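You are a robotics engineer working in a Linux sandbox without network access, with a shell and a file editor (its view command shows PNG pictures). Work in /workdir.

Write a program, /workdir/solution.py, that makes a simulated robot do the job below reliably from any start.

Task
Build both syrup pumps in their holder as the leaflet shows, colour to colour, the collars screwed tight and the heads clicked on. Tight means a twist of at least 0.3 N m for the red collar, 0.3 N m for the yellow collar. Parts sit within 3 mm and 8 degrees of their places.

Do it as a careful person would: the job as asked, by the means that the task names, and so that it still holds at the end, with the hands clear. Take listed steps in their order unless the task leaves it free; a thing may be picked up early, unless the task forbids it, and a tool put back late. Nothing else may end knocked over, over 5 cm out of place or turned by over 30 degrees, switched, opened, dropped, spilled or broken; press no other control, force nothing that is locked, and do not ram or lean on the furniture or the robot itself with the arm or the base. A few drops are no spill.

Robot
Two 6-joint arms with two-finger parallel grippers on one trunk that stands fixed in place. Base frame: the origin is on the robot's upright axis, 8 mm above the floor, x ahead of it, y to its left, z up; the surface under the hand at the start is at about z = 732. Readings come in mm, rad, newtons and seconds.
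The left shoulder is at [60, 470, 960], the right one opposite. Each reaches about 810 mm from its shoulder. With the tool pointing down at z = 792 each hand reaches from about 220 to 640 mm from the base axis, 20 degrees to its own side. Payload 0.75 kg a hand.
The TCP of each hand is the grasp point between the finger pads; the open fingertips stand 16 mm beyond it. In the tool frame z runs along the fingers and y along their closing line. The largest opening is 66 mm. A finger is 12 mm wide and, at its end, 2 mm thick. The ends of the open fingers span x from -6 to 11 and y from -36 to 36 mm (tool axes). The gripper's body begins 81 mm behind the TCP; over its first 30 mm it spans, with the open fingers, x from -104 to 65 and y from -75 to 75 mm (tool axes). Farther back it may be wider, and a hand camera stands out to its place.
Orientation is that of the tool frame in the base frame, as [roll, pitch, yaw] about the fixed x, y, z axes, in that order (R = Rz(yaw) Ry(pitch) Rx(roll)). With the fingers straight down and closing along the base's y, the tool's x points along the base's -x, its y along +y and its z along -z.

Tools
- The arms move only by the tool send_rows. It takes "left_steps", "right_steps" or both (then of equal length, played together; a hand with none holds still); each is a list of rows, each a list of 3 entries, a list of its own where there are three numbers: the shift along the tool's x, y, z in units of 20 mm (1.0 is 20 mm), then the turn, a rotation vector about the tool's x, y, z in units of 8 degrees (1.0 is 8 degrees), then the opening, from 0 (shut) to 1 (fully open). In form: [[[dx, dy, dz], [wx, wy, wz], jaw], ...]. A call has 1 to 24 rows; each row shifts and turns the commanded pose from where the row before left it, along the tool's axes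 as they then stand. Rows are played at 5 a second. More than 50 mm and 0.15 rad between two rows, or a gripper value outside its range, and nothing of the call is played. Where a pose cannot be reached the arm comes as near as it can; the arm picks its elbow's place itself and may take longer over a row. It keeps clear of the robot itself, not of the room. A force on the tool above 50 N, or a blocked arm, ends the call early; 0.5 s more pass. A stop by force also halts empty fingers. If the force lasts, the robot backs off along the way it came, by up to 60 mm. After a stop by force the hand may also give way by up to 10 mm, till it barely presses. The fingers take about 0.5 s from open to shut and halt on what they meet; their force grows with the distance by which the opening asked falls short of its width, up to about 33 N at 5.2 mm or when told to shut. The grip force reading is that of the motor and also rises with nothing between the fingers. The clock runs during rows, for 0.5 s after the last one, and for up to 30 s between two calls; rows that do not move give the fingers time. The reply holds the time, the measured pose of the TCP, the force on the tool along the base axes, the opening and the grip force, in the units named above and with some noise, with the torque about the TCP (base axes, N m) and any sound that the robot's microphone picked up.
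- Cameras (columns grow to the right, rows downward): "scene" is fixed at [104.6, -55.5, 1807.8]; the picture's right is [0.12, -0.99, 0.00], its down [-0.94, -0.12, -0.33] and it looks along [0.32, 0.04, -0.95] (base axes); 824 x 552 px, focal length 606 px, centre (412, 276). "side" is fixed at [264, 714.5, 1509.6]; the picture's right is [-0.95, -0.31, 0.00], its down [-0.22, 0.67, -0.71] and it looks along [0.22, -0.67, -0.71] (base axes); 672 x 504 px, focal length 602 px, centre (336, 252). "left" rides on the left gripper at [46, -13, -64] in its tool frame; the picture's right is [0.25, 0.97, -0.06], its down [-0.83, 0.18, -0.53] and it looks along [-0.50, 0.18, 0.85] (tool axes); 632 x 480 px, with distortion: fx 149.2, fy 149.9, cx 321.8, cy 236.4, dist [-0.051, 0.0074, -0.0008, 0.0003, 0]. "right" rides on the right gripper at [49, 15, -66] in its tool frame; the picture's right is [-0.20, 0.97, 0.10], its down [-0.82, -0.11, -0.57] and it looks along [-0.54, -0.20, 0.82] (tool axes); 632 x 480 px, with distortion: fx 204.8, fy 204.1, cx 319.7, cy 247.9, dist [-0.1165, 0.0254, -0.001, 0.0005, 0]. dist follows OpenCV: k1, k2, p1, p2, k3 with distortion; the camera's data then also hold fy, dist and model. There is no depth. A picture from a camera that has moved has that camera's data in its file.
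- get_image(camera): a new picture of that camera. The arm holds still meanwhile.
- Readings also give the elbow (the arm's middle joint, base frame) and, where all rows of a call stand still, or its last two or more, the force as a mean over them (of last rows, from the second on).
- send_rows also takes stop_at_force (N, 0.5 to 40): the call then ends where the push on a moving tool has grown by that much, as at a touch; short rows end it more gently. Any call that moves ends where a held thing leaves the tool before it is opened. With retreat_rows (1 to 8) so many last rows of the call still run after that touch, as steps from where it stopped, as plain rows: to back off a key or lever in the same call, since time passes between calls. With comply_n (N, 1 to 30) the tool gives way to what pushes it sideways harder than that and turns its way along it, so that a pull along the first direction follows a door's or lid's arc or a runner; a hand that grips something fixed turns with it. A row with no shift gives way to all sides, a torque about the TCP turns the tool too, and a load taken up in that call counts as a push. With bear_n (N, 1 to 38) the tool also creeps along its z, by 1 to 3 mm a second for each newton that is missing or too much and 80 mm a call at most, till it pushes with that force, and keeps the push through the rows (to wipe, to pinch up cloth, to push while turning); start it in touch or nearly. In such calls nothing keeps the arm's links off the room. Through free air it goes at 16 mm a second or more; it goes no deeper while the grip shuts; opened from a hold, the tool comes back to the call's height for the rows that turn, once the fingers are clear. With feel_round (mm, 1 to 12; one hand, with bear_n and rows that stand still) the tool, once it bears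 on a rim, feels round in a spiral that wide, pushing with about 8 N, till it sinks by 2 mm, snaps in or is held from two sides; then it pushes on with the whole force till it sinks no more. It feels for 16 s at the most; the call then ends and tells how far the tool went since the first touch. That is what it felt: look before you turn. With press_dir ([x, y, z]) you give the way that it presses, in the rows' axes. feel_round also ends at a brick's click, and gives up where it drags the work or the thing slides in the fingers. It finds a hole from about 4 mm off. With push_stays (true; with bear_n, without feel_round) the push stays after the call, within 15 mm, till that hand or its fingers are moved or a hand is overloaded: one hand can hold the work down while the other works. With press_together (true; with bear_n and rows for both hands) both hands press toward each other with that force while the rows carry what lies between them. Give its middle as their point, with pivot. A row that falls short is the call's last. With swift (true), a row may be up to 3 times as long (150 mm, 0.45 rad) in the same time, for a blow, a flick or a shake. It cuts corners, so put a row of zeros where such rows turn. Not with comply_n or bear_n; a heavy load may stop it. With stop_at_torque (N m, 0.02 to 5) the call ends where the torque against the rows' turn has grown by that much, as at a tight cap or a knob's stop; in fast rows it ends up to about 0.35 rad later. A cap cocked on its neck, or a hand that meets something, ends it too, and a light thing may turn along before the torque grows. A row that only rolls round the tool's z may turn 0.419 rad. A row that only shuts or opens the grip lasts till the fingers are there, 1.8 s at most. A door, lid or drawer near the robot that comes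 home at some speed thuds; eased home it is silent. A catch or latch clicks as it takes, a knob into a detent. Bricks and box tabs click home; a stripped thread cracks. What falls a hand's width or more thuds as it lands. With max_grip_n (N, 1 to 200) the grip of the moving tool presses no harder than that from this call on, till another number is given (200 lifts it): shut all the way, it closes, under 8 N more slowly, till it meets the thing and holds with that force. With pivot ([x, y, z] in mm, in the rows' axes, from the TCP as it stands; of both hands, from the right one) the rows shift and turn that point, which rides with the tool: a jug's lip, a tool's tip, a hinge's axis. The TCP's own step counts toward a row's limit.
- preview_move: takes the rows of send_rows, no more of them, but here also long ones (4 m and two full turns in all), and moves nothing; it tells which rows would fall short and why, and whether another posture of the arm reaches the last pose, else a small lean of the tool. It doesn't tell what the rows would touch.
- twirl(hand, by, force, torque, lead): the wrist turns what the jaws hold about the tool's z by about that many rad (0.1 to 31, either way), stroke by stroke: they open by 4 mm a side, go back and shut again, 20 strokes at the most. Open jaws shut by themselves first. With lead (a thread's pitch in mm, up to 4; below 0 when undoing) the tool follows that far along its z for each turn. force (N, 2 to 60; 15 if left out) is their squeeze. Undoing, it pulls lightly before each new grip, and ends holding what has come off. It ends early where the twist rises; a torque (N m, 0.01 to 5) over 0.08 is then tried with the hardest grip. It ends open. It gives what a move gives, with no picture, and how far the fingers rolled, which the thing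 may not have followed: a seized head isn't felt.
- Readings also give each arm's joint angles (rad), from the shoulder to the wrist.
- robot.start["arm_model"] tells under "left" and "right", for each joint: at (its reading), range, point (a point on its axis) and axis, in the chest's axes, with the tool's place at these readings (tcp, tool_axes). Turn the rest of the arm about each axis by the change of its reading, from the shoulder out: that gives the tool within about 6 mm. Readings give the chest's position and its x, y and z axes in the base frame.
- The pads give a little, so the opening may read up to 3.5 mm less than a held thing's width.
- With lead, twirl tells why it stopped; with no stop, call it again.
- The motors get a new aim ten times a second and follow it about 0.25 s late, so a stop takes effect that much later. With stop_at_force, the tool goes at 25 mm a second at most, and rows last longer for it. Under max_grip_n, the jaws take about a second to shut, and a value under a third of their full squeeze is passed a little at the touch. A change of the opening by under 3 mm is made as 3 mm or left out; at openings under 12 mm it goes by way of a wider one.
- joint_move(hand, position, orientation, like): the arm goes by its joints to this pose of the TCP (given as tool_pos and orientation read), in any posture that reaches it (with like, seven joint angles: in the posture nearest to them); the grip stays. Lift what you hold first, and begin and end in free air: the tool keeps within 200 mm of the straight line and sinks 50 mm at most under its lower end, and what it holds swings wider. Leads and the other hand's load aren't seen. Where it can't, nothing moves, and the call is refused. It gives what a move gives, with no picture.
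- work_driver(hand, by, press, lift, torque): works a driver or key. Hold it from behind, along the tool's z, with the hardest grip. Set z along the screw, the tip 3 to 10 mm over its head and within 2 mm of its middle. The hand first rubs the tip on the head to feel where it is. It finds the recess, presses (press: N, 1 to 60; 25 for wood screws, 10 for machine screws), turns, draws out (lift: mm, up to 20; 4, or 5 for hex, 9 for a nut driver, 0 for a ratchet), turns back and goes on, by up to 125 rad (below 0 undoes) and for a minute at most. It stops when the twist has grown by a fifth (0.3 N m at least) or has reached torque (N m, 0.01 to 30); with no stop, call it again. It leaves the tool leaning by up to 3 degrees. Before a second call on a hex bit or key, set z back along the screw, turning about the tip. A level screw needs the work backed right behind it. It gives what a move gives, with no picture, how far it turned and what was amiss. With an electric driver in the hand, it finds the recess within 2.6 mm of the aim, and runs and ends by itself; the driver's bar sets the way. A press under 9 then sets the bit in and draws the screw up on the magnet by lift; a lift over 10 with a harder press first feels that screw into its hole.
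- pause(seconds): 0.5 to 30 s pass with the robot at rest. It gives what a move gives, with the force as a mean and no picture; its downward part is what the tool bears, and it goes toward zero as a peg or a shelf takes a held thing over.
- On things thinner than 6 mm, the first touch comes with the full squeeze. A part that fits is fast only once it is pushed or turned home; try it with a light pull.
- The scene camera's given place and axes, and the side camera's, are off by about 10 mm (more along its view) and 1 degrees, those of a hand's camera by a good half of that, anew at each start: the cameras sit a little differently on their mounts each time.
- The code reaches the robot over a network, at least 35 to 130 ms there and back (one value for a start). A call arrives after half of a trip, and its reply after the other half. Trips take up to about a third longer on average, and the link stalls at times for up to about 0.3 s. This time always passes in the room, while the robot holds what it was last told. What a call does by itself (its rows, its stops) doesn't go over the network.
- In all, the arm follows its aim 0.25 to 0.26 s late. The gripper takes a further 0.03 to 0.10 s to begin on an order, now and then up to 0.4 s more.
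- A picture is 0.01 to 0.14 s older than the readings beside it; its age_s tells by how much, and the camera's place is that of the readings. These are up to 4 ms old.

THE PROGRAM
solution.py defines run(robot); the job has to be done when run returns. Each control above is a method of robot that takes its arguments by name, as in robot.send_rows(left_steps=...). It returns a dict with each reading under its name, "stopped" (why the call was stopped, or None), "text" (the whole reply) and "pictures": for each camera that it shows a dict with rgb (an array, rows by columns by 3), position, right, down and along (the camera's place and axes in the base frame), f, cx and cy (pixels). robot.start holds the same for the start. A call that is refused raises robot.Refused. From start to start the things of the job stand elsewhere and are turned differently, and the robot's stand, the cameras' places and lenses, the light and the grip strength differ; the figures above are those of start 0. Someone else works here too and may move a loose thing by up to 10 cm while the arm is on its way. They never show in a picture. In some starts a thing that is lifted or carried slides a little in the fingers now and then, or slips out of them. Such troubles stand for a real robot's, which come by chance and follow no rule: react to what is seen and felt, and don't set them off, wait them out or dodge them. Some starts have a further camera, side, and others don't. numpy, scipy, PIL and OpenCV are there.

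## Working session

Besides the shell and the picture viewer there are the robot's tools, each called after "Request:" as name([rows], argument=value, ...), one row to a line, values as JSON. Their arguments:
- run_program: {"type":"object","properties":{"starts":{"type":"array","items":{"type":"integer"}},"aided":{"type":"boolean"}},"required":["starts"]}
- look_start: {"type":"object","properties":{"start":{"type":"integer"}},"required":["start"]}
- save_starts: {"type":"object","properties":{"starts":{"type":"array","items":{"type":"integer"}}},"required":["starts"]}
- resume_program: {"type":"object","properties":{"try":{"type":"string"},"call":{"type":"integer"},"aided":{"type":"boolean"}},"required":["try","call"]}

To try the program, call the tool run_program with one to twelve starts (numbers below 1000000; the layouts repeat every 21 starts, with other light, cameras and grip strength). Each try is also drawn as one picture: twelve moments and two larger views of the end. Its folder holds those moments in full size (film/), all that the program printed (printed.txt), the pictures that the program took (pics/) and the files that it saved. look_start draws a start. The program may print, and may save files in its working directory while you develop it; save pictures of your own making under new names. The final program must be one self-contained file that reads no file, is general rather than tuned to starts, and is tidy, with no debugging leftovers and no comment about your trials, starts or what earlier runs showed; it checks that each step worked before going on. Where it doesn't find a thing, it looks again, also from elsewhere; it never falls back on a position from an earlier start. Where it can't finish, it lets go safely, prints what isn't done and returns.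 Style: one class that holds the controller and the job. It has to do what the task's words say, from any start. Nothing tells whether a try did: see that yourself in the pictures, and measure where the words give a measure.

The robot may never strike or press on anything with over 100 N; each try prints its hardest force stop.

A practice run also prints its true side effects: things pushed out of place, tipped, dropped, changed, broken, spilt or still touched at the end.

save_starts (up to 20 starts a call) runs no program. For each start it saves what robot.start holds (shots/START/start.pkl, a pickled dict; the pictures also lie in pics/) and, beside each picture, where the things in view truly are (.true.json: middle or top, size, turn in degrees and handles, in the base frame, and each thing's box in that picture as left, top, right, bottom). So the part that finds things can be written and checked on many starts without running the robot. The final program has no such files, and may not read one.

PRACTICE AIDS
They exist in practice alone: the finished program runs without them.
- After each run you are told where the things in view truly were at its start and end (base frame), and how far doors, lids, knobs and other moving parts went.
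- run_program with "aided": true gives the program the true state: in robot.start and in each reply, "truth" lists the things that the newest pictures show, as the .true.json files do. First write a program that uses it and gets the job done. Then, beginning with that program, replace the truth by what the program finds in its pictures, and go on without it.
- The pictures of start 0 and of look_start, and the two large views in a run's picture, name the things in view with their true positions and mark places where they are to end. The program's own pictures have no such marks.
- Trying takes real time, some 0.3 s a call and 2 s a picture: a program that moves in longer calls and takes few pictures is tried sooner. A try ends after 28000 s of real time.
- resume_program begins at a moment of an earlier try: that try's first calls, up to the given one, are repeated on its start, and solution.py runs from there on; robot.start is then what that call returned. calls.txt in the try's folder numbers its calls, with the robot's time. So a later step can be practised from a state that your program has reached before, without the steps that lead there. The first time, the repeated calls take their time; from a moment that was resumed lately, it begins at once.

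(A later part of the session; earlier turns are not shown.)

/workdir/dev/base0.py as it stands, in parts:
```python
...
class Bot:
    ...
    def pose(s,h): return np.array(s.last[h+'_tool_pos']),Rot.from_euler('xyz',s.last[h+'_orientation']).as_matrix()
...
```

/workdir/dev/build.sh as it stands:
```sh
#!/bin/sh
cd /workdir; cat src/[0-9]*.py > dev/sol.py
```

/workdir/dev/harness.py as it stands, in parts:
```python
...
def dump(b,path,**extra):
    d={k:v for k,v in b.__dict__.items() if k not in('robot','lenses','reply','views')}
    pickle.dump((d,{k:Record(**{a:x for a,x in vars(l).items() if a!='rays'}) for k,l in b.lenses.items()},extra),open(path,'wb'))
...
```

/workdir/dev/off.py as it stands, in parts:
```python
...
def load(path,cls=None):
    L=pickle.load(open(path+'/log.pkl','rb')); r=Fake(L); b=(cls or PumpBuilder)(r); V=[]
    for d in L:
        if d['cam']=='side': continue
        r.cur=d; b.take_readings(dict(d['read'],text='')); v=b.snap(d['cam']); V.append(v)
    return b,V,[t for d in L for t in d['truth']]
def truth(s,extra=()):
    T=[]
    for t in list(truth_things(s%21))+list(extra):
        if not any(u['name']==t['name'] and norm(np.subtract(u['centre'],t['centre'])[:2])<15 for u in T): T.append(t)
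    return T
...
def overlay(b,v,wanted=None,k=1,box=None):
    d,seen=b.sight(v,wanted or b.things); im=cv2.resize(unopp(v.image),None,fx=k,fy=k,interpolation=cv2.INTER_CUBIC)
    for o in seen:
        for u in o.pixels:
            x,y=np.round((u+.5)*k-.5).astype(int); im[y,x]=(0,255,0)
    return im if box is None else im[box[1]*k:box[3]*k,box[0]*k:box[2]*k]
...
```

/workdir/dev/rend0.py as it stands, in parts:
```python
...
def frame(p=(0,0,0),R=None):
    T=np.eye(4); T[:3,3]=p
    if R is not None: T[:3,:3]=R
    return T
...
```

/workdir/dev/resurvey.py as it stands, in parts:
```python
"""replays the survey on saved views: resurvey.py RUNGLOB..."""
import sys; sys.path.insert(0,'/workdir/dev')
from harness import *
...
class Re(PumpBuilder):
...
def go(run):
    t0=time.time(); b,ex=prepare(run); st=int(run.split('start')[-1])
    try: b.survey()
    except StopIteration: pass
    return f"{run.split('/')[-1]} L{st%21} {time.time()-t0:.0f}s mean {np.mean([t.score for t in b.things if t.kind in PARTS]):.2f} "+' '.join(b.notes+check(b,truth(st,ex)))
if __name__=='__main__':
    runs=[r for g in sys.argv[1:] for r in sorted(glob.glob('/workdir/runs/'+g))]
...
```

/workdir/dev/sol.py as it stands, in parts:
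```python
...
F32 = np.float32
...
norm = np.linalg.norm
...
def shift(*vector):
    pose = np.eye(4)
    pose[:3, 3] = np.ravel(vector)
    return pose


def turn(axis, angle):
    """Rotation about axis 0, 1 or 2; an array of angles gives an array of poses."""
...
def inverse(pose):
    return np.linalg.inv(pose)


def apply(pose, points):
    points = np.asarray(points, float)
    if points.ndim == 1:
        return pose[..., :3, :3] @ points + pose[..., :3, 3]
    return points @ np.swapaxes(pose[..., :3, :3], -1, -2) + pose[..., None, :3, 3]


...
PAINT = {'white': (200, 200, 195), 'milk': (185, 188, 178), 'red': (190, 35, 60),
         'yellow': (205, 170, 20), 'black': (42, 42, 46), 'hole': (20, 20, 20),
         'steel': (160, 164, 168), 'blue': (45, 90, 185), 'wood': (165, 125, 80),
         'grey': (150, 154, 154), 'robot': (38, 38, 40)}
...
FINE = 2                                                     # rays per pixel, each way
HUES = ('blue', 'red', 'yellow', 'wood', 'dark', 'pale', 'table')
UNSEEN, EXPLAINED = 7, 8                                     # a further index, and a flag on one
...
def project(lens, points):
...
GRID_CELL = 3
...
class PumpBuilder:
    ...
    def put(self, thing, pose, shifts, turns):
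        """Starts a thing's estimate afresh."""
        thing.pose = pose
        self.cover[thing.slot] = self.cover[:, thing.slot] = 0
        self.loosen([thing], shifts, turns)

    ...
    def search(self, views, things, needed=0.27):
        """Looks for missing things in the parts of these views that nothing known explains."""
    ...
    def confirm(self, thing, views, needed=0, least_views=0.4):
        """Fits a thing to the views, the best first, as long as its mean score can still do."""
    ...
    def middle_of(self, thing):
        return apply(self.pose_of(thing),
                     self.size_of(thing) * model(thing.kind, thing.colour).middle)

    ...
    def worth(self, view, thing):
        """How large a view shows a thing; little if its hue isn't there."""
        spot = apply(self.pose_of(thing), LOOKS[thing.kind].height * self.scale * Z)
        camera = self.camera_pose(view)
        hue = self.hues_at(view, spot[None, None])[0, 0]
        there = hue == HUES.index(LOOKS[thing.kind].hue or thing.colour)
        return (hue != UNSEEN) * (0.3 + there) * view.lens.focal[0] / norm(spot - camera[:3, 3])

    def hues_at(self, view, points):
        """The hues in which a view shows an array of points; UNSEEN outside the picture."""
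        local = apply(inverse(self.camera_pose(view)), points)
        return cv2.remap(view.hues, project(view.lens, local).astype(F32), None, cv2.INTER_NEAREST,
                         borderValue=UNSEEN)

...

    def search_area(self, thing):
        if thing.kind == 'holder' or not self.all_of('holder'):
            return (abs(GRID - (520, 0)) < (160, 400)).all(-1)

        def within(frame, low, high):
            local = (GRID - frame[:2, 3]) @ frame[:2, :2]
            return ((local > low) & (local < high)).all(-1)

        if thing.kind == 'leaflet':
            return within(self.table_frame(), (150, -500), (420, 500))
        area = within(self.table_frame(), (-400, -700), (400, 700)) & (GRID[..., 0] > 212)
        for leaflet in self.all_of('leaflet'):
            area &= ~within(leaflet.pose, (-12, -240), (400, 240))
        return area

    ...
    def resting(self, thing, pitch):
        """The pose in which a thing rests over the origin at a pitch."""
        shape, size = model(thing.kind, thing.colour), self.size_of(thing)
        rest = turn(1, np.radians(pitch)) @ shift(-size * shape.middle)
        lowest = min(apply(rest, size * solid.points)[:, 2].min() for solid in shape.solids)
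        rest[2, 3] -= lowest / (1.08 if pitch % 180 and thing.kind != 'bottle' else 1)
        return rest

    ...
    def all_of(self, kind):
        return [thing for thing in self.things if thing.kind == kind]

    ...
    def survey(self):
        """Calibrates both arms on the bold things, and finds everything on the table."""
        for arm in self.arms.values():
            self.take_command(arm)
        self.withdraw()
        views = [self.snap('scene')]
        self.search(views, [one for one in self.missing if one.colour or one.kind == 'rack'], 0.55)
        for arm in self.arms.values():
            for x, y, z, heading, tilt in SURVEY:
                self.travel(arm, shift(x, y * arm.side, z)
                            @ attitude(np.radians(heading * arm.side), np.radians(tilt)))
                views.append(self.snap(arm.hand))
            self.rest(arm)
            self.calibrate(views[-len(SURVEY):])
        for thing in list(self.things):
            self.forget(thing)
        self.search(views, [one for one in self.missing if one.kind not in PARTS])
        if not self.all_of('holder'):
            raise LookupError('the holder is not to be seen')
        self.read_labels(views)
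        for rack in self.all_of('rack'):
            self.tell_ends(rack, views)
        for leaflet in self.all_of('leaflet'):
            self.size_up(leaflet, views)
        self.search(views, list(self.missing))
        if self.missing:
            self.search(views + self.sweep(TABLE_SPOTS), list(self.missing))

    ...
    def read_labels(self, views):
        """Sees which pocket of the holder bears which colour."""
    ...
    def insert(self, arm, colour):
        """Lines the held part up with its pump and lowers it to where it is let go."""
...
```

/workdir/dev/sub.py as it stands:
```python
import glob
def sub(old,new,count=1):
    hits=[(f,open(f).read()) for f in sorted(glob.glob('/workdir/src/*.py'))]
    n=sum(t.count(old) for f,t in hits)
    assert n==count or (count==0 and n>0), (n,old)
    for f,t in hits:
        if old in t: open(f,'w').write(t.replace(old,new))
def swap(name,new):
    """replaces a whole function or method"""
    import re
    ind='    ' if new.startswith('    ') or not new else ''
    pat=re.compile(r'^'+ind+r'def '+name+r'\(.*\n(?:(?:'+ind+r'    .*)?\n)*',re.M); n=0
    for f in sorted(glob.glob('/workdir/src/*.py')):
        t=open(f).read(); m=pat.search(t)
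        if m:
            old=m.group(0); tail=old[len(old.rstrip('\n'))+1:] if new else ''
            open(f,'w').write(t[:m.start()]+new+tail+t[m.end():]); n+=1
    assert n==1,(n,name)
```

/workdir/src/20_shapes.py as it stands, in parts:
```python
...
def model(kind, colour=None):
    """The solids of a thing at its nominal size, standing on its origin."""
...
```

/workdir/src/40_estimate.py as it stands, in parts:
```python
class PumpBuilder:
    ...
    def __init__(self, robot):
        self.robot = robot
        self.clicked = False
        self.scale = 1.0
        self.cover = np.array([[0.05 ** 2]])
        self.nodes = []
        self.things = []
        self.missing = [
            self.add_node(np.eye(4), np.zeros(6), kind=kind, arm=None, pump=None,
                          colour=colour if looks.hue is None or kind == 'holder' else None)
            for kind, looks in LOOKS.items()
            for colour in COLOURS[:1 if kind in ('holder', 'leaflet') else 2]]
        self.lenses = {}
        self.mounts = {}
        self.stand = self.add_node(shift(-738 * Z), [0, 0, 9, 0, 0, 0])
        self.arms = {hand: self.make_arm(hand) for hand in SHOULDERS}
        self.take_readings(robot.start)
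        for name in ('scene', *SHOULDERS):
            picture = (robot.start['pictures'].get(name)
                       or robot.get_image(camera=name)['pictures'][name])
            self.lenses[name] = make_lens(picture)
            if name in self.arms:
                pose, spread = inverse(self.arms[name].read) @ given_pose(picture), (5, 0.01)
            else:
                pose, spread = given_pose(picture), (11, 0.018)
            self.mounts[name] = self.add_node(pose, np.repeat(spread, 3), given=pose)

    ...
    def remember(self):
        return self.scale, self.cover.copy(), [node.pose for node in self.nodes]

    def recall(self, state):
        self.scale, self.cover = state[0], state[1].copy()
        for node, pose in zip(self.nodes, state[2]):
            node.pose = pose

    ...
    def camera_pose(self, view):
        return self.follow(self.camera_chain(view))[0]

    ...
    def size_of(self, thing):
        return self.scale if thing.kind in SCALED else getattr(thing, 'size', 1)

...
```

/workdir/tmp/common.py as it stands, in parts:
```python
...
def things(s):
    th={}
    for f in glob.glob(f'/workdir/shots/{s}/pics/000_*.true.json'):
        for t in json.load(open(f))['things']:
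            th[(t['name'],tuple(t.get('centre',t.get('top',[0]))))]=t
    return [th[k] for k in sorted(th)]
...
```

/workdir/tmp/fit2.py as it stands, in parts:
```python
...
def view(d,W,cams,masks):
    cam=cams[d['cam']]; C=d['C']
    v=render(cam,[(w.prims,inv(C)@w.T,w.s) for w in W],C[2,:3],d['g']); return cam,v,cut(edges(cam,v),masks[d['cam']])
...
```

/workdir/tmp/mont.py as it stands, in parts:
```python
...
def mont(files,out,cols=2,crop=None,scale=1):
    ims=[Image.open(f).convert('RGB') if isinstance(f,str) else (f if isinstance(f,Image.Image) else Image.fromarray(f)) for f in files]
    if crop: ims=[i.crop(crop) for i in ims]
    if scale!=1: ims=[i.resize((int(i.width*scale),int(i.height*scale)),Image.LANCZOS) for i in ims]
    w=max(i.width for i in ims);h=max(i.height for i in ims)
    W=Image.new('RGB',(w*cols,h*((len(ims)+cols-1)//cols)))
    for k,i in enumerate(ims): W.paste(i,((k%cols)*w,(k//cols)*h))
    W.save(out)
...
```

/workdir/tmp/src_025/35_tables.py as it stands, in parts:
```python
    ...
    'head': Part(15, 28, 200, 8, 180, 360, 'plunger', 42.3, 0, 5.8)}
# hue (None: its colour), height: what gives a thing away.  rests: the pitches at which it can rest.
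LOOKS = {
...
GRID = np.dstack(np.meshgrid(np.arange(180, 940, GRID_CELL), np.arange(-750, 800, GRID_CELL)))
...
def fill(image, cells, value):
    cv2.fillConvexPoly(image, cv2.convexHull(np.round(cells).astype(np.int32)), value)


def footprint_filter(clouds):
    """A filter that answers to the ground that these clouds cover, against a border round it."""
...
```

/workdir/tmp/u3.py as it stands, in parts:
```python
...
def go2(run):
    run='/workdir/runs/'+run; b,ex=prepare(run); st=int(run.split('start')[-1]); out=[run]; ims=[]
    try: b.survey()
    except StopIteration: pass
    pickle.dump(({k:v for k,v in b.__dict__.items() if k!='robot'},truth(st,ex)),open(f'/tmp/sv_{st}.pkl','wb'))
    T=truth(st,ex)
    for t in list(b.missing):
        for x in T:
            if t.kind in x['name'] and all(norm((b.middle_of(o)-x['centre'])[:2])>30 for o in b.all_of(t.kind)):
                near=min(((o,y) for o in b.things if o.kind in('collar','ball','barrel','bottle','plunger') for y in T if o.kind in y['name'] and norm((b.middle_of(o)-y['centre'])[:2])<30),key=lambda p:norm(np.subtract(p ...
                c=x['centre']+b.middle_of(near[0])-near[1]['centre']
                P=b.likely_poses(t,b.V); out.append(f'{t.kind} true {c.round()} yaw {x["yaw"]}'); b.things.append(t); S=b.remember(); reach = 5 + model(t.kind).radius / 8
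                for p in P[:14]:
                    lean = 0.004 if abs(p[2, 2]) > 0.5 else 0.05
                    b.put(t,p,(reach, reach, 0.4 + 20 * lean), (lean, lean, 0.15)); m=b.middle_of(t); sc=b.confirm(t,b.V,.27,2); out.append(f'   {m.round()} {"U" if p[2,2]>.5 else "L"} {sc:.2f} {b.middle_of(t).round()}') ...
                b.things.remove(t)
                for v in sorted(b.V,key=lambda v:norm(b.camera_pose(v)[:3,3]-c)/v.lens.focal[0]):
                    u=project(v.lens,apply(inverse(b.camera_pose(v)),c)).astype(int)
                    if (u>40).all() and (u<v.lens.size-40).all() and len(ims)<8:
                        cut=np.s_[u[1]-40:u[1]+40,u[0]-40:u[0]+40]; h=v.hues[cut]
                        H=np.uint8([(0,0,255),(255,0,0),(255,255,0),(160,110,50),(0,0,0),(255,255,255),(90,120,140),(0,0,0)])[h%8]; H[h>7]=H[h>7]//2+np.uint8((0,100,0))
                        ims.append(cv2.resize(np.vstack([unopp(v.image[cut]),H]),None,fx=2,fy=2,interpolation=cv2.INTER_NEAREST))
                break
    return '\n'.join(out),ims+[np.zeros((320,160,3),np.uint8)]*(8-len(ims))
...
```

View /workdir/tmp/a.png

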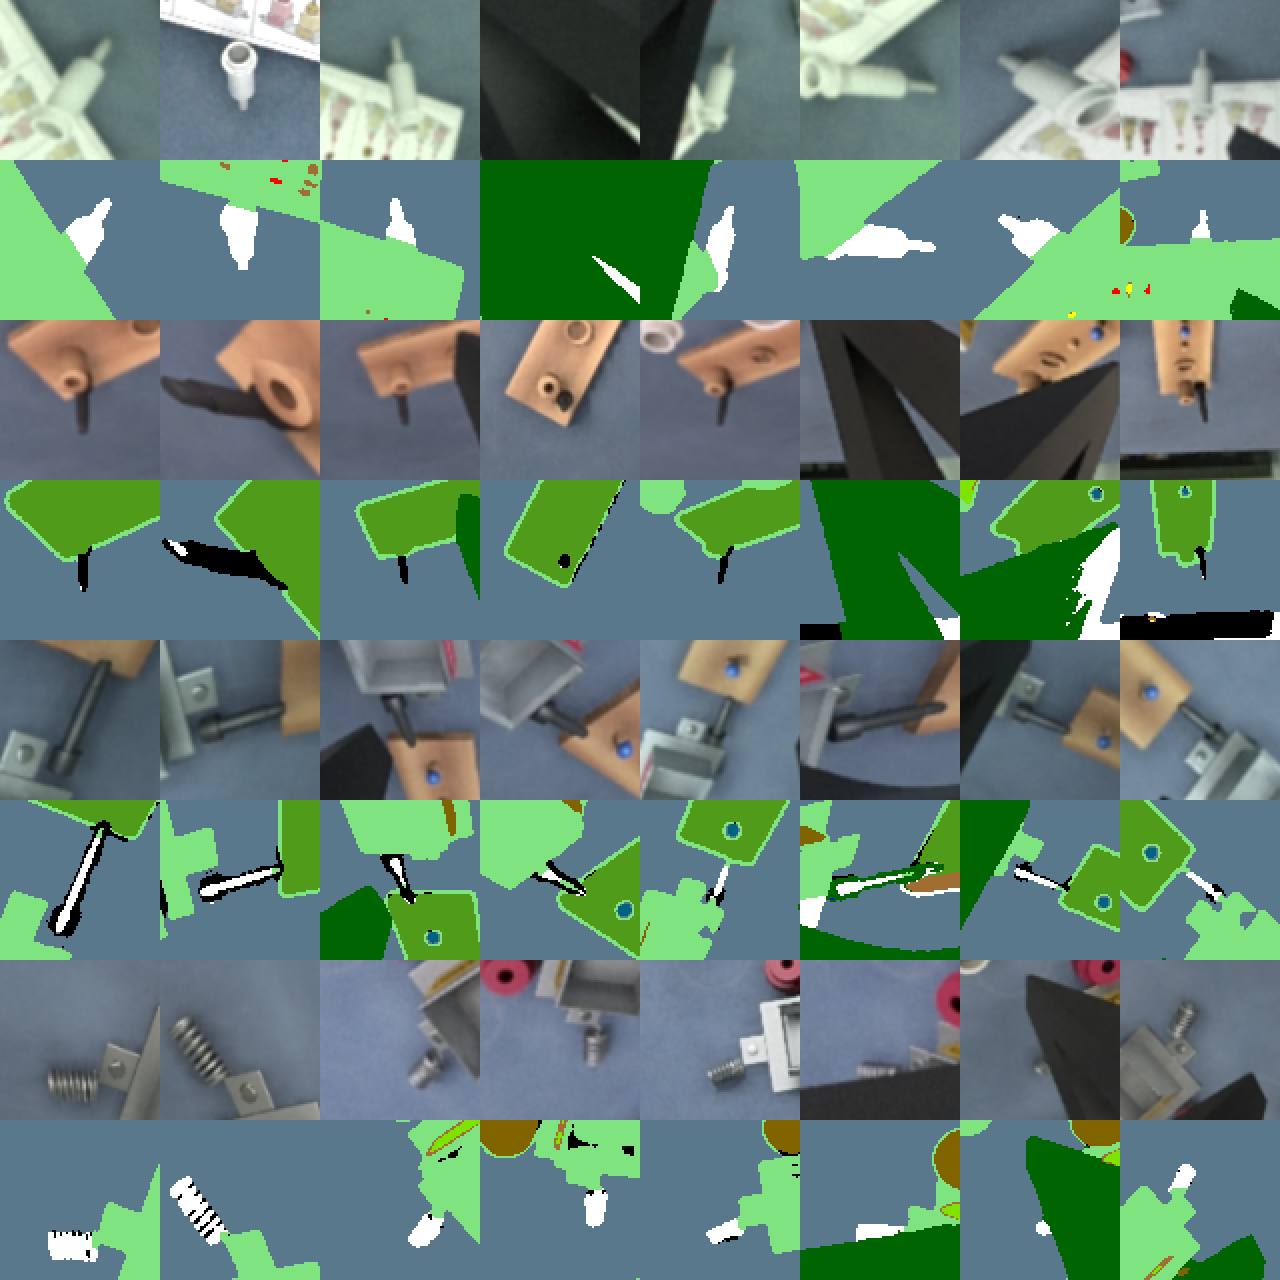

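```bash
cd /workdir && sed -n '/^def draw/,$p' src/30_vision.py | head -150
```

```text
def draw(view, items, up, low, high):
    """Ray-casts items (model, pose from the camera, size, light) over a box of pixels."""
    rays = view.lens.rays[FINE * low[1]:FINE * high[1], FINE * low[0]:FINE * high[0]]
    depth = np.full(rays.shape[:2], np.inf, F32)
    owner = np.full(rays.shape[:2], -1, np.int8)
    rgb = np.empty(rays.shape, F32)
    rgb[:] = TABLE_PAINT
    casters = {'hull': cast_hull, 'sphere': cast_sphere, 'tube': cast_tube}

    def window(points):
        start, end = (np.clip(pixel_box(view.lens, points, 2), low, high) - low) * FINE
        return np.s_[start[1]:end[1], start[0]:end[0]] if (end > start).all() else None

    for index, (shape, pose, size, light) in enumerate(items):
        if len(shape.solids) > 1 and window(apply(pose, size * shape.box)) is None:
            continue
        for solid in shape.solids:
            part = window(apply(pose, size * solid.points))
            if part is None:
                continue
            axes = pose[:3, :3] @ solid.pose[:3, :3]
            eye = -apply(pose, size * solid.pose[:3, 3]) @ axes / size
            with np.errstate(all='ignore'):
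                near, facing = casters[solid.form](solid, eye.astype(F32),
                                                   cv2.transform(rays[part], axes.T / size),
                                                   (up @ axes).astype(F32))
            hit = near < depth[part]
            depth[part][hit], owner[part][hit] = near[hit], index
            rgb[part][hit] = np.outer(0.72 + 0.28 * facing[hit], F32(PAINT[solid.paint]) * light)
    image = cv2.transform(cv2.resize(rgb, tuple(high - low), interpolation=cv2.INTER_AREA),
                          OPPONENT * view.table / TABLE_PAINT)
    return Record(low=low, depth=depth, owner=owner, rgb=rgb,
                  image=cv2.GaussianBlur(image, (0, 0), 0.9))


def outlines(lens, drawing, count):
    """For each of the first items of a drawing, points on its unhidden edges (or None)."""
    depth, owner, rgb = drawing.depth, drawing.owner, drawing.rgb
    height, width = depth.shape
    found = []
    for dy, dx in ((0, 1), (1, 0)):
        step = cv2.transform(cv2.absdiff(rgb[dy:, dx:], rgb[:height - dy, :width - dx]),
                             np.ones((1, 3)))
        y, x = np.nonzero(step > 25)
        behind = depth[y, x] > depth[y + dy, x + dx]
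        shade = ((owner[y, x] == owner[y + dy, x + dx])
                 & (step[y, x] < 0.7 * (rgb[y, x] + rgb[y + dy, x + dx]).sum(1) / 2))
        found.append(np.c_[x + dx * behind, y + dy * behind, x + dx / 2, y + dy / 2, shade])
    found = np.random.default_rng(0).permutation(np.vstack(found))
    found = found[((found[:, :2] > 6 * FINE)
                   & (found[:, :2] < np.array([width, height]) - 7 * FINE)).all(1)]
    columns, rows = found[:, :2].astype(int).T
    slopes = gradients(drawing.image)
    result = []
    for index in range(count):
        mine = np.flatnonzero(owner[rows, columns] == index)
        x, y = columns[mine], rows[mine]
        free = np.ones(len(mine), bool)
        for dx, dy in itertools.product((-3 * FINE, 0, 3 * FINE), repeat=2):
            other = owner[y + dy, x + dx]
            free &= (other == index) | (depth[y + dy, x + dx] > depth[y, x] - 3)
        chosen = mine[free][:240]
        if len(chosen) < 16:
            result.append(None)
            continue
        pixels = (found[chosen, 2:4] + 0.5) / FINE - 0.5
        gx, gy = np.split(sample(slopes, pixels[None])[0], 2, axis=1)
        angle = 0.5 * np.arctan2(2 * (gx * gy).sum(1), (gx * gx - gy * gy).sum(1))
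        pixels = pixels + drawing.low
        result.append(Record(
            pixels=pixels, normals=np.c_[np.cos(angle), np.sin(angle)], slopes=np.c_[gx, gy],
            points=unproject(lens, pixels) * depth[rows[chosen], columns[chosen], None],
            trust=1 - 0.75 * found[chosen, 4], length=free.sum() / FINE / 1.27))
    return result


def likely_shifts(image, outline, radius):
    """The few shifts at which an outline fits a picture best, each with its score."""
    spots = np.round(outline.pixels[:110]).astype(int)
    low, high = spots.min(0) - radius, spots.max(0) + radius + 1
    field = gradients(sample(image, np.dstack(np.meshgrid(*map(np.arange, low, high)))))
    field /= np.sqrt((field * field).sum(2, keepdims=True) + 16)
    strength = norm(outline.slopes[:110], axis=1) + 1e-6
    weights = np.minimum(strength, 12) * outline.trust[:110]
    span = 2 * radius + 1
    score = sum(field[y:y + span, x:x + span] @ (slope * weight) for (x, y), slope, weight
                in zip(spots - low - radius, outline.slopes, weights / weights.sum() / strength))
    y, x = np.nonzero((score >= cv2.dilate(score, np.ones((5, 5)))) & (score > 0.2))
    return [(np.array([x[k], y[k]]) - radius, score[y[k], x[k]])
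            for k in np.argsort(-score[y, x])[:4]]


def agreeing_shifts(options, spread, worths):
    """Chooses at most one shift for each outline so that they suit their joint covariance."""
    pairs = [(k, offset, worths[k] * (score - 0.2))
             for k, shifts in enumerate(options) for offset, score in shifts]
    best_total, best = 0, {}
    for seed in sorted(pairs, key=lambda pair: -pair[2])[:6]:
        mean, cover, chosen, total, left = np.zeros(len(spread)), spread, {}, 0, [seed]
        while left:
            gains = []
            for k, offset, worth in left:
                own = slice(2 * k, 2 * k + 2)
                distance = (offset - mean[own]) @ np.linalg.solve(cover[own, own],
                                                                  offset - mean[own])
                gains.append(worth - distance / 2 if distance < 20 else -1)
            if max(gains) <= 0:
                break
            k, offset, _ = left[np.argmax(gains)]
            own = slice(2 * k, 2 * k + 2)
            gain = cover[:, own] @ inverse(cover[own, own])
            mean, cover = mean + gain @ (offset - mean[own]), cover - gain @ cover[own]
            chosen[k], total = offset, total + max(gains)
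            left = [pair for pair in pairs if pair[0] not in chosen]
        if total > best_total:
            best_total, best = total, chosen
    return best


def edge_offsets(image, drawing, outline, offset, reach):
    """How far along its normal each drawn edge point is seen, and how alike it looks there."""
    half, steps = 5, int(2 * reach)
    along = outline.normals[:, None, ::-1] * (-1, 1)

    def profile(source, pixels, extent):
        line = (pixels[:, None] + (np.arange(-extent, extent + 2)[:, None] - 0.5) / 2
                * outline.normals[:, None])
        return np.diff(sum(sample(source, line + k * along) for k in (-1, 0, 1)), axis=1) / 1.5

    drawn = profile(drawing.image, outline.pixels - drawing.low, half)
    seen = np.lib.stride_tricks.sliding_window_view(
        profile(image, outline.pixels + offset, half + steps), 2 * half + 1, axis=1)
    taper = np.hanning(2 * half + 3)[1:-1].astype(F32) / (half + 1)
    energy = np.einsum('njc,j->n', drawn * drawn, taper)[:, None] + 1e-6
    alike = (np.einsum('njc,nkcj->nk', drawn * taper[:, None], seen)
             / np.sqrt(energy * (np.einsum('nkcj,j->nk', seen * seen, taper) + 4 + energy / 20)))
    before, here, after = alike[:, :-2], alike[:, 1:-1], alike[:, 2:]
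    places = np.arange(1 - steps, steps)
    peaks = np.where((here >= before) & (here >= after), here, 0)
    best = np.arange(len(alike)), np.argmax(peaks - 0.1 * (places / steps) ** 2, 1)
    fraction = (before - after)[best] / np.minimum(2 * (before + after - 2 * here)[best], -1e-6)
    quality = np.clip((peaks[best] - 0.4) / 0.4, 0, 1)
    return ((places[best[1]] + np.clip(fraction, -1, 1)) / 2 + outline.normals @ offset, quality,
            np.minimum(np.sqrt(energy[:, 0]) / 8, 1) * outline.trust)


def pixel_rates(lens, points, directions, origin):
    """How pixels move along directions as a thing shifts, turns and grows before the camera."""
    here = project(lens, points)
    rates = np.stack([((project(lens, points + 0.01 * axis) - here) * directions).sum(1) * 100
```

```bash
cd /workdir && cat > tmp/e1.py <<'E'
import sys; sys.path.insert(0,'/workdir/dev')
from sub import sub, swap
swap('search_area','''    def map_table(self, views):
        """Marks the cells of the search grid that lie on the table top."""
        points = np.dstack([GRID, np.zeros(GRID.shape[:2])])
        hues = np.array([self.hues_at(view, points) for view in views])
        bare = np.uint8((hues == HUES.index('table')).sum(0) > 0.7 * (hues < UNSEEN).sum(0))
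        patches = cv2.connectedComponents(cv2.erode(bare, np.ones((9, 9))))[1]
        self.table = np.zeros_like(bare)
        fill(self.table, np.argwhere(patches == np.bincount(patches[patches > 0]).argmax())[:, ::-1], 1)

    def search_area(self, thing):
        if thing.kind == 'holder' or not self.all_of('holder'):
            return (abs(GRID - (520, 0)) < (160, 400)).all(-1)

        def within(frame, low, high):
            local = (GRID - frame[:2, 3]) @ frame[:2, :2]
            return ((local > low) & (local < high)).all(-1)

        if thing.kind == 'leaflet':
            return within(self.all_of('holder')[0].pose, (150, -500), (420, 500))
        area = self.table > 0
        for leaflet in self.all_of('leaflet'):
            area &= ~within(leaflet.pose, (-12, -240), (400, 240))
        return area
''')
swap('table_frame','')
swap('likely_poses','''    def evidence(self, views, hue, heights):
        """How far the views agree on something unexplained, best of this hue, in each cell."""
        hues = np.array([self.hues_at(view, np.dstack([GRID, heights])) for view in views])
        asked = (hues < UNSEEN).sum(0) + 0.3 * (hues > UNSEEN).sum(0)
        given = 0.6 * (hues == HUES.index(hue)) + 0.4 * (hues < HUES.index('table'))
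        return F32(given.sum(0) / np.maximum(asked, 0.7 + 0.3 * len(views)))

    def likely_poses(self, thing, views):
        """Poses at which the evidence fills a few level cuts through the thing."""
        looks, shape, size = LOOKS[thing.kind], model(thing.kind, thing.colour), self.size_of(thing)
        ground, area, ranked = self.ground(thing), self.search_area(thing), []
        for pitch in looks.rests[:len(views)]:
            rest = self.resting(thing, pitch)
            poses = turn(2, np.radians(range(0, 360, 20) if pitch % 180 else looks.yaws)) @ rest
            levels = apply(rest, size * np.outer(looks.cuts[:1 if pitch % 180 else None], Z))[:, 2]
            votes = 0
            for level in levels:
                share = self.evidence(views, looks.hue or thing.colour, ground + level)
                clouds = [size * solid.points for solid in shape.solids
                          if np.ptp(np.sign(apply(rest, size * solid.points)[:, 2] - level))]
                votes += area / len(levels) * np.array([cv2.filter2D(share, -1, footprint_filter(
                    [apply(pose, cloud) for cloud in clouds])) for pose in poses])
            for _ in range(4):
                cell = np.unravel_index(votes.max(0).argmax(), area.shape)
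                here = votes[:, cell[0], cell[1]]
                ranked += [(here[k], shift(*GRID[cell], ground[cell]) @ poses[k])
                           for k in np.argsort(-here)[:5 if thing.kind == 'bottle' else 4]]
                votes[:, norm(GRID - GRID[cell], axis=2) < 0.5 * shape.radius + 10] = 0
        ranked.sort(key=lambda entry: -entry[0])
        return [pose for vote, pose in ranked if vote > max(0.06, 0.35 * ranked[0][0])]
''')
s=open('/workdir/src/35_tables.py').read()
a=s.index('# hue (None'); b=s.index('SHADE =')
s=s[:a]+'''# hue (None: its colour), cuts: what gives a thing away, and at which levels of it.
# rests: the pitches at which it can rest.  yaws: the turns worth trying when it stands.
LOOKS = {
    'holder': Record(hue='pale', cuts=(1.8,), rests=(0,), yaws=range(-20, 21, 5)),
    'rack': Record(hue='wood', cuts=(9,), rests=(0,), yaws=range(0, 180, 6)),
    'leaflet': Record(hue='pale', cuts=(1,), rests=(0,), yaws=range(-30, 31, 3)),
    'bottle': Record(hue=None, cuts=(50,), rests=(0, 90), yaws=range(0, 90, 18)),
    'collar': Record(hue=None, cuts=(14,), rests=(0, 90, 180), yaws=(0,)),
    'head': Record(hue=None, cuts=(15,), rests=(0, 180), yaws=range(0, 360, 15)),
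    'barrel': Record(hue='pale', cuts=(50, 20, 80), rests=(0, 86), yaws=(0,)),
    'plunger': Record(hue='dark', cuts=(22, 9, 38), rests=(0, 95), yaws=(0,)),
    'ball': Record(hue='blue', cuts=(6,), rests=(0,), yaws=(0,)),
    'spring': Record(hue='pale', cuts=(10, 22), rests=(0, 90), yaws=(0,))}
'''+s[b:]
open('/workdir/src/35_tables.py','w').write(s)
sub("LOOKS[thing.kind].height * self.scale","LOOKS[thing.kind].cuts[0] * self.scale")
sub('''        self.search(views, [one for one in self.missing if one.colour or one.kind == 'rack'], 0.55)''','''        self.map_table(views)
        self.search(views, [one for one in self.missing if one.colour or one.kind == 'rack'], 0.55)''')
sub('''        self.read_labels(views)
        for rack''','''        self.map_table(views)
        self.read_labels(views)
        for rack''')
sub('''        self.lenses = {}
''','''        self.table = None
        self.lenses = {}
''')
E
python tmp/e1.py; sh dev/build.sh; python - <<'E'
s=open('/workdir/dev/resurvey.py').read()
s=s.replace("    except StopIteration: pass\n    return f","    except StopIteration: pass\n    pickle.dump(({k:v for k,v in b.__dict__.items() if k not in('robot','queue')},truth(st,ex)),open(f'/tmp/sv_{st}.pkl','wb'))\n    return f")
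s=s.replace("if __name__","def cached(st):\n    d,T=pickle.load(open(f'/tmp/sv_{st}.pkl','rb')); b=Re.__new__(Re); b.__dict__.update(d); return b,T\nif __name__")
open('/workdir/dev/resurvey.py','w').write(s)
E
OPENBLAS_NUM_THREADS=1 timeout 570 python dev/resurvey.py '026*' '007*'
```

```text
026_start0 L0 37s mean 0.71 W428 3s spring0.36
026_start13 L13 35s mean 0.76 W428 3s SWEEP barrel plunger
026_start14 L14 31s mean 0.74 W386 3s spring0.44
026_start3 L3 35s mean 0.80 W386 4s WRONG ball0.79[586. 143.][  16. -313.   -1.]
026_start6 L6 35s mean 0.73 W418 4s SWEEP spring
026_start8 L8 34s mean 0.70 W386 3s spring0.36
007_start42 L0 35s mean 0.70 W439 3s SWEEP barrel spring0.39 spring0.33
007_start43 L1 33s mean 0.73 W407 3s spring0.39
007_start44 L2 35s mean 0.70 W439 3s spring0.35 spring0.34
007_start45 L3 36s mean 0.75 W439 4s
007_start46 L4 32s mean 0.72 W428 4s spring0.30
007_start47 L5 32s mean 0.72 W449 2s spring0.41
007_start48 L6 31s mean 0.73 W418 3s SWEEP spring spring0.44
007_start49 L7 33s mean 0.69 W449 3s spring0.45
007_start50 L8 33s mean 0.75 W386 3s
007_start51 L9 35s mean 0.75 W418 4s
007_start53 L11 31s mean 0.74 W397 3s spring0.41
007_start54 L12 31s mean 0.76 W439 4s spring0.42
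```

```bash
cd /workdir && cat > tmp/u3.py <<'E'
import sys; sys.path.insert(0,'/workdir/dev')
from resurvey import *
def go2(st):
    b,T=cached(int(st)); out=[st]; ims=[]
    for t in list(b.missing):
        for x in T:
            if t.kind in x['name'] and all(norm((b.middle_of(o)-x['centre'])[:2])>30 for o in b.all_of(t.kind)):
                near=min(((o,y) for o in b.things if o.kind in('collar','ball','barrel','bottle','plunger') for y in T if o.kind in y['name'] and norm((b.middle_of(o)-y['centre'])[:2])<30),key=lambda p:norm(np.subtract(p[1]['centre'],x['centre'])))
                c=x['centre']+b.middle_of(near[0])-near[1]['centre']
                P=b.likely_poses(t,b.V); out.append(f'{t.kind} true {c.round()} yaw {x["yaw"]} cands {len(P)}'); b.things.append(t); S=b.remember(); reach = 5 + model(t.kind).radius / 8; best=(-1,None)
                for i,p in enumerate(P):
                    lean = 0.004 if abs(p[2, 2]) > 0.5 else 0.05
                    b.put(t,p,(reach, reach, 0.4 + 20 * lean), (lean, lean, 0.15)); m=b.middle_of(t)
                    if norm((m-c)[:2])<40:
                        sc=b.confirm(t,b.V,0,2); out.append(f'  {i} {m.round()} {p[:3,2].round(1)} {sc:.2f} {b.middle_of(t).round()} {t.pose[:3,2].round(1)}'); best=max(best,(sc,t.pose),key=lambda x:x[0])
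                    b.recall(S)
                row=[]
                if best[1] is not None: t.pose=best[1]
                for v in sorted(b.V,key=lambda v:norm(b.camera_pose(v)[:3,3]-c)/v.lens.focal[0]):
                    u=project(v.lens,apply(inverse(b.camera_pose(v)),c)).astype(int)
                    if (u>40).all() and (u<v.lens.size-40).all() and len(row)<6: row.append(overlay(b,v,[t],3,np.r_[u-40,u+40]))
                ims+=row+[np.zeros((240,240,3),np.uint8)]*(6-len(row)); b.things.remove(t)
                break
    return '\n'.join(out),ims
with Pool(2) as p: R=p.map(go2,sys.argv[1:])
for r in R: print(r[0])
mont(sum((r[1] for r in R),[]),'/workdir/tmp/a.png',6)
E
OPENBLAS_NUM_THREADS=1 python tmp/u3.py 13 6 42
```

```text
13
barrel true [488. -63.  55.] yaw -16.0 cands 20
plunger true [522. 119.  13.] yaw -178.0 cands 20
6
spring true [ 463. -102.    8.] yaw -19.0 cands 20
  0 [ 462. -105.    8.] [0.2 1.  0. ] 0.16 [461. -88.   8.] [ 0.2  1.  -0. ]
  1 [ 462. -105.    8.] [-0.2 -1.   0. ] 0.17 [460. -89.   8.] [-0.2 -1.   0. ]
  2 [ 462. -105.    8.] [-0.5 -0.9  0. ] 0.22 [ 460. -102.    8.] [-0.5 -0.8  0. ]
  3 [ 462. -105.    8.] [0.5 0.9 0. ] 0.25 [ 460. -101.    8.] [ 0.5  0.9 -0. ]
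  4 [ 459. -102.   14.] [0. 0. 1.] 0.07 [ 460. -106.   14.] [-0.  0.  1.]
42
barrel true [459. -72.  52.] yaw -32.0 cands 20
```

View /workdir/tmp/a.png

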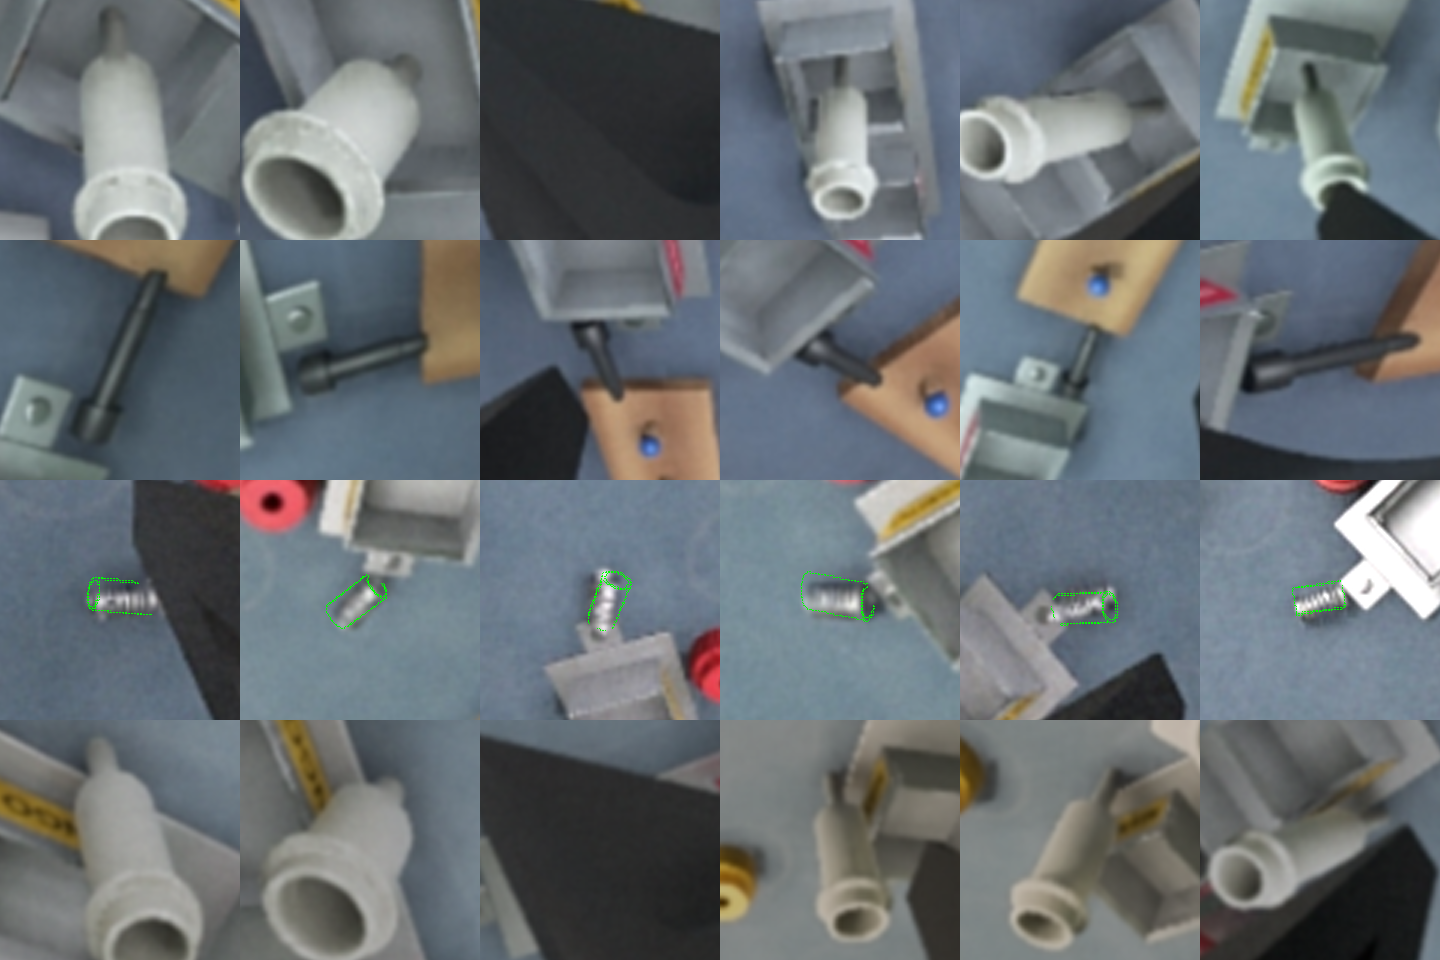

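```bash
cd /workdir && cat > tmp/u4.py <<'E'
import sys; sys.path.insert(0,'/workdir/dev')
from resurvey import *
ims=[]
for st,kind,hs in ((13,'barrel',(50,90)),(13,'plunger',(8,)),(42,'barrel',(20,50,90))):
    b,T=cached(st); t=next(t for t in b.missing if t.kind==kind); P=b.likely_poses(t,b.V); A=b.search_area(t)
    for h in hs:
        e=b.evidence(b.V,LOOKS[kind].hue,b.ground(t)+h); im=np.uint8(np.clip(e*300,0,255))[...,None].repeat(3,2); im[~A,2]=120
        for p in P:
            t.pose=p; cv2.circle(im,tuple(((b.middle_of(t)[:2]-GRID[0,0])/3).astype(int).tolist()),6,(255,0,0) if p[2,2]>.5 else (0,255,0))
        ims.append(im)
mont(ims,'/workdir/tmp/a.png',6)
E
OPENBLAS_NUM_THREADS=1 python tmp/u4.py
```

```text
(no output)
```

View /workdir/tmp/a.png

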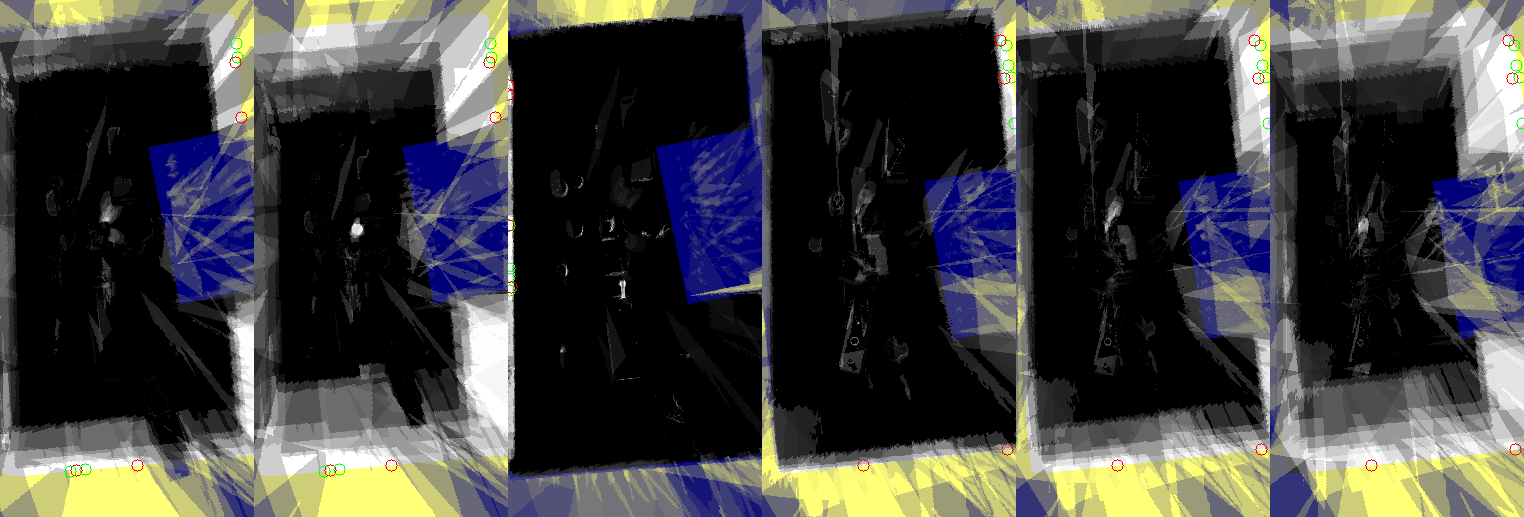

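```bash
cd /workdir && cat > tmp/e1.py <<'E'
import sys; sys.path.insert(0,'/workdir/dev')
from sub import sub, swap
sub('''def develop(rgb''','''def ground_spots(lens, camera, stride):
    """Where the rays through a picture's pixels meet the plane of the table top."""
    rays = lens.rays[::stride * FINE, ::stride * FINE] @ camera[:3, :3].T
    return camera[:2, 3] + rays[..., :2] * camera[2, 3] / np.maximum(-rays[..., 2:], 1e-3)


def develop(rgb''')
sub('''    rays = lens.rays[::4 * FINE, ::4 * FINE].reshape(-1, 3) @ camera[:3, :3].T
    spots = camera[:2, 3] + rays[:, :2] * camera[2, 3] / np.maximum(-rays[:, 2:], 1e-3)
    on_table = (abs(spots - (550, 0)) < (320, 600)).all(1)
''','''    on_table = (abs(ground_spots(lens, camera, 4) - (550, 0)) < (320, 600)).all(-1).ravel()
''')
sub('''            view.hues %= EXPLAINED
''','''            cells = (ground_spots(view.lens, self.camera_pose(view), 1) - GRID[0, 0]) / GRID_CELL
            beyond = cv2.remap(self.table, F32(cells), None, cv2.INTER_NEAREST) == 0
            view.hues %= EXPLAINED
            view.hues[beyond & (view.hues != HUES.index('table'))] += EXPLAINED
''')
E
python tmp/e1.py; sh dev/build.sh; cat > tmp/u5.py <<'E'
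import sys; sys.path.insert(0,'/workdir/dev')
from resurvey import *
import sol
def variants():
    for p in ((160,164,168),(135,136,138),(120,120,120),(190,192,196)):
        for r in (8.2,7.5,6.5):
            yield p,r
def go3(st):
    b,T=cached(st)
    if st in(6,48):
        t=b.missing[-1]; b.things.append(t); p=b.likely_poses(t,b.V)[0]; c=apply(p,b.scale*model('spring').middle)
        t.pose=shift(c[0],c[1],0)@turn(2,np.radians(71))@b.resting(t,90)
    out=[]
    for t in b.all_of('spring'):
        row=[]; p0=t.pose; S=b.remember()
        for p,r in variants():
            PAINT['steel']=p; s=model('spring',None).solids[0]; s.radius=r; s.bore=r-1.4
            b.put(t,p0,(3,3,.5),(.004,.004,.1)); row.append(b.confirm(t,b.V,0,2)); b.recall(S)
        out.append((st,p0[2,2]>.5,row))
    return out
with Pool(2) as p: R=sum(p.map(go3,[0,3,6,8,13,14,42,43,44,45,46,47,48,49,50,51,53,54]),[])
for st,up,row in R:
    if not up or row[0]<.42: print(st,'U' if up else 'L',np.array(row))
print(np.mean([r[2] for r in R if r[1]],0))
E
OPENBLAS_NUM_THREADS=1 python tmp/u5.py
```

```text
0 U [0.38 0.43 0.4  0.11 0.19 0.28 0.04 0.06 0.08 0.39 0.42 0.36]
0 U [0.29 0.32 0.36 0.08 0.18 0.21 0.03 0.04 0.09 0.3  0.35 0.39]
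6 L [0.29 0.24 0.26 0.35 0.27 0.45 0.16 0.3  0.33 0.21 0.23 0.36]
8 U [0.37 0.41 0.4  0.17 0.29 0.29 0.11 0.11 0.15 0.36 0.39 0.36]
8 U [0.3  0.39 0.47 0.15 0.22 0.34 0.03 0.11 0.12 0.35 0.4  0.45]
13 U [0.39 0.41 0.35 0.33 0.35 0.33 0.25 0.23 0.2  0.36 0.36 0.33]
14 L [0.41 0.46 0.55 0.49 0.54 0.58 0.5  0.5  0.52 0.37 0.42 0.51]
42 U [0.3  0.33 0.33 0.28 0.31 0.35 0.13 0.16 0.18 0.24 0.29 0.29]
42 U [0.25 0.31 0.37 0.17 0.2  0.16 0.03 0.04 0.09 0.28 0.33 0.35]
43 U [0.39 0.41 0.35 0.38 0.38 0.44 0.28 0.27 0.3  0.37 0.38 0.31]
43 U [0.34 0.38 0.38 0.37 0.47 0.45 0.24 0.23 0.26 0.33 0.3  0.32]
44 U [0.26 0.34 0.4  0.24 0.3  0.4  0.09 0.1  0.14 0.27 0.34 0.36]
44 U [0.25 0.31 0.33 0.21 0.3  0.27 0.11 0.13 0.21 0.29 0.34 0.29]
45 U [0.38 0.43 0.37 0.25 0.36 0.29 0.18 0.24 0.22 0.41 0.41 0.37]
46 U [0.38 0.47 0.47 0.14 0.2  0.31 0.07 0.08 0.12 0.45 0.5  0.47]
46 U [0.25 0.32 0.32 0.06 0.25 0.39 0.03 0.05 0.19 0.23 0.29 0.25]
47 U [0.38 0.43 0.42 0.39 0.49 0.43 0.17 0.28 0.24 0.37 0.39 0.38]
47 U [0.34 0.4  0.38 0.12 0.12 0.1  0.05 0.06 0.05 0.34 0.41 0.42]
48 U [0.35 0.4  0.36 0.37 0.44 0.41 0.25 0.27 0.3  0.34 0.33 0.36]
48 L [0.03 0.03 0.03 0.04 0.03 0.04 0.14 0.16 0.17 0.02 0.02 0.04]
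49 U [0.37 0.46 0.45 0.13 0.38 0.43 0.08 0.14 0.2  0.42 0.46 0.44]
49 U [0.35 0.41 0.38 0.2  0.32 0.35 0.07 0.12 0.19 0.4  0.41 0.39]
50 U [0.35 0.41 0.41 0.18 0.32 0.37 0.12 0.18 0.19 0.41 0.39 0.34]
51 U [0.4  0.45 0.45 0.06 0.17 0.18 0.06 0.04 0.09 0.44 0.49 0.48]
53 U [0.36 0.41 0.4  0.4  0.5  0.46 0.31 0.34 0.37 0.3  0.4  0.33]
53 U [0.3  0.36 0.34 0.32 0.39 0.43 0.24 0.28 0.27 0.27 0.32 0.23]
54 U [0.39 0.43 0.47 0.12 0.16 0.44 0.04 0.08 0.18 0.41 0.44 0.47]
[0.38 0.42 0.4  0.24 0.34 0.36 0.14 0.17 0.2  0.39 0.41 0.38]
```

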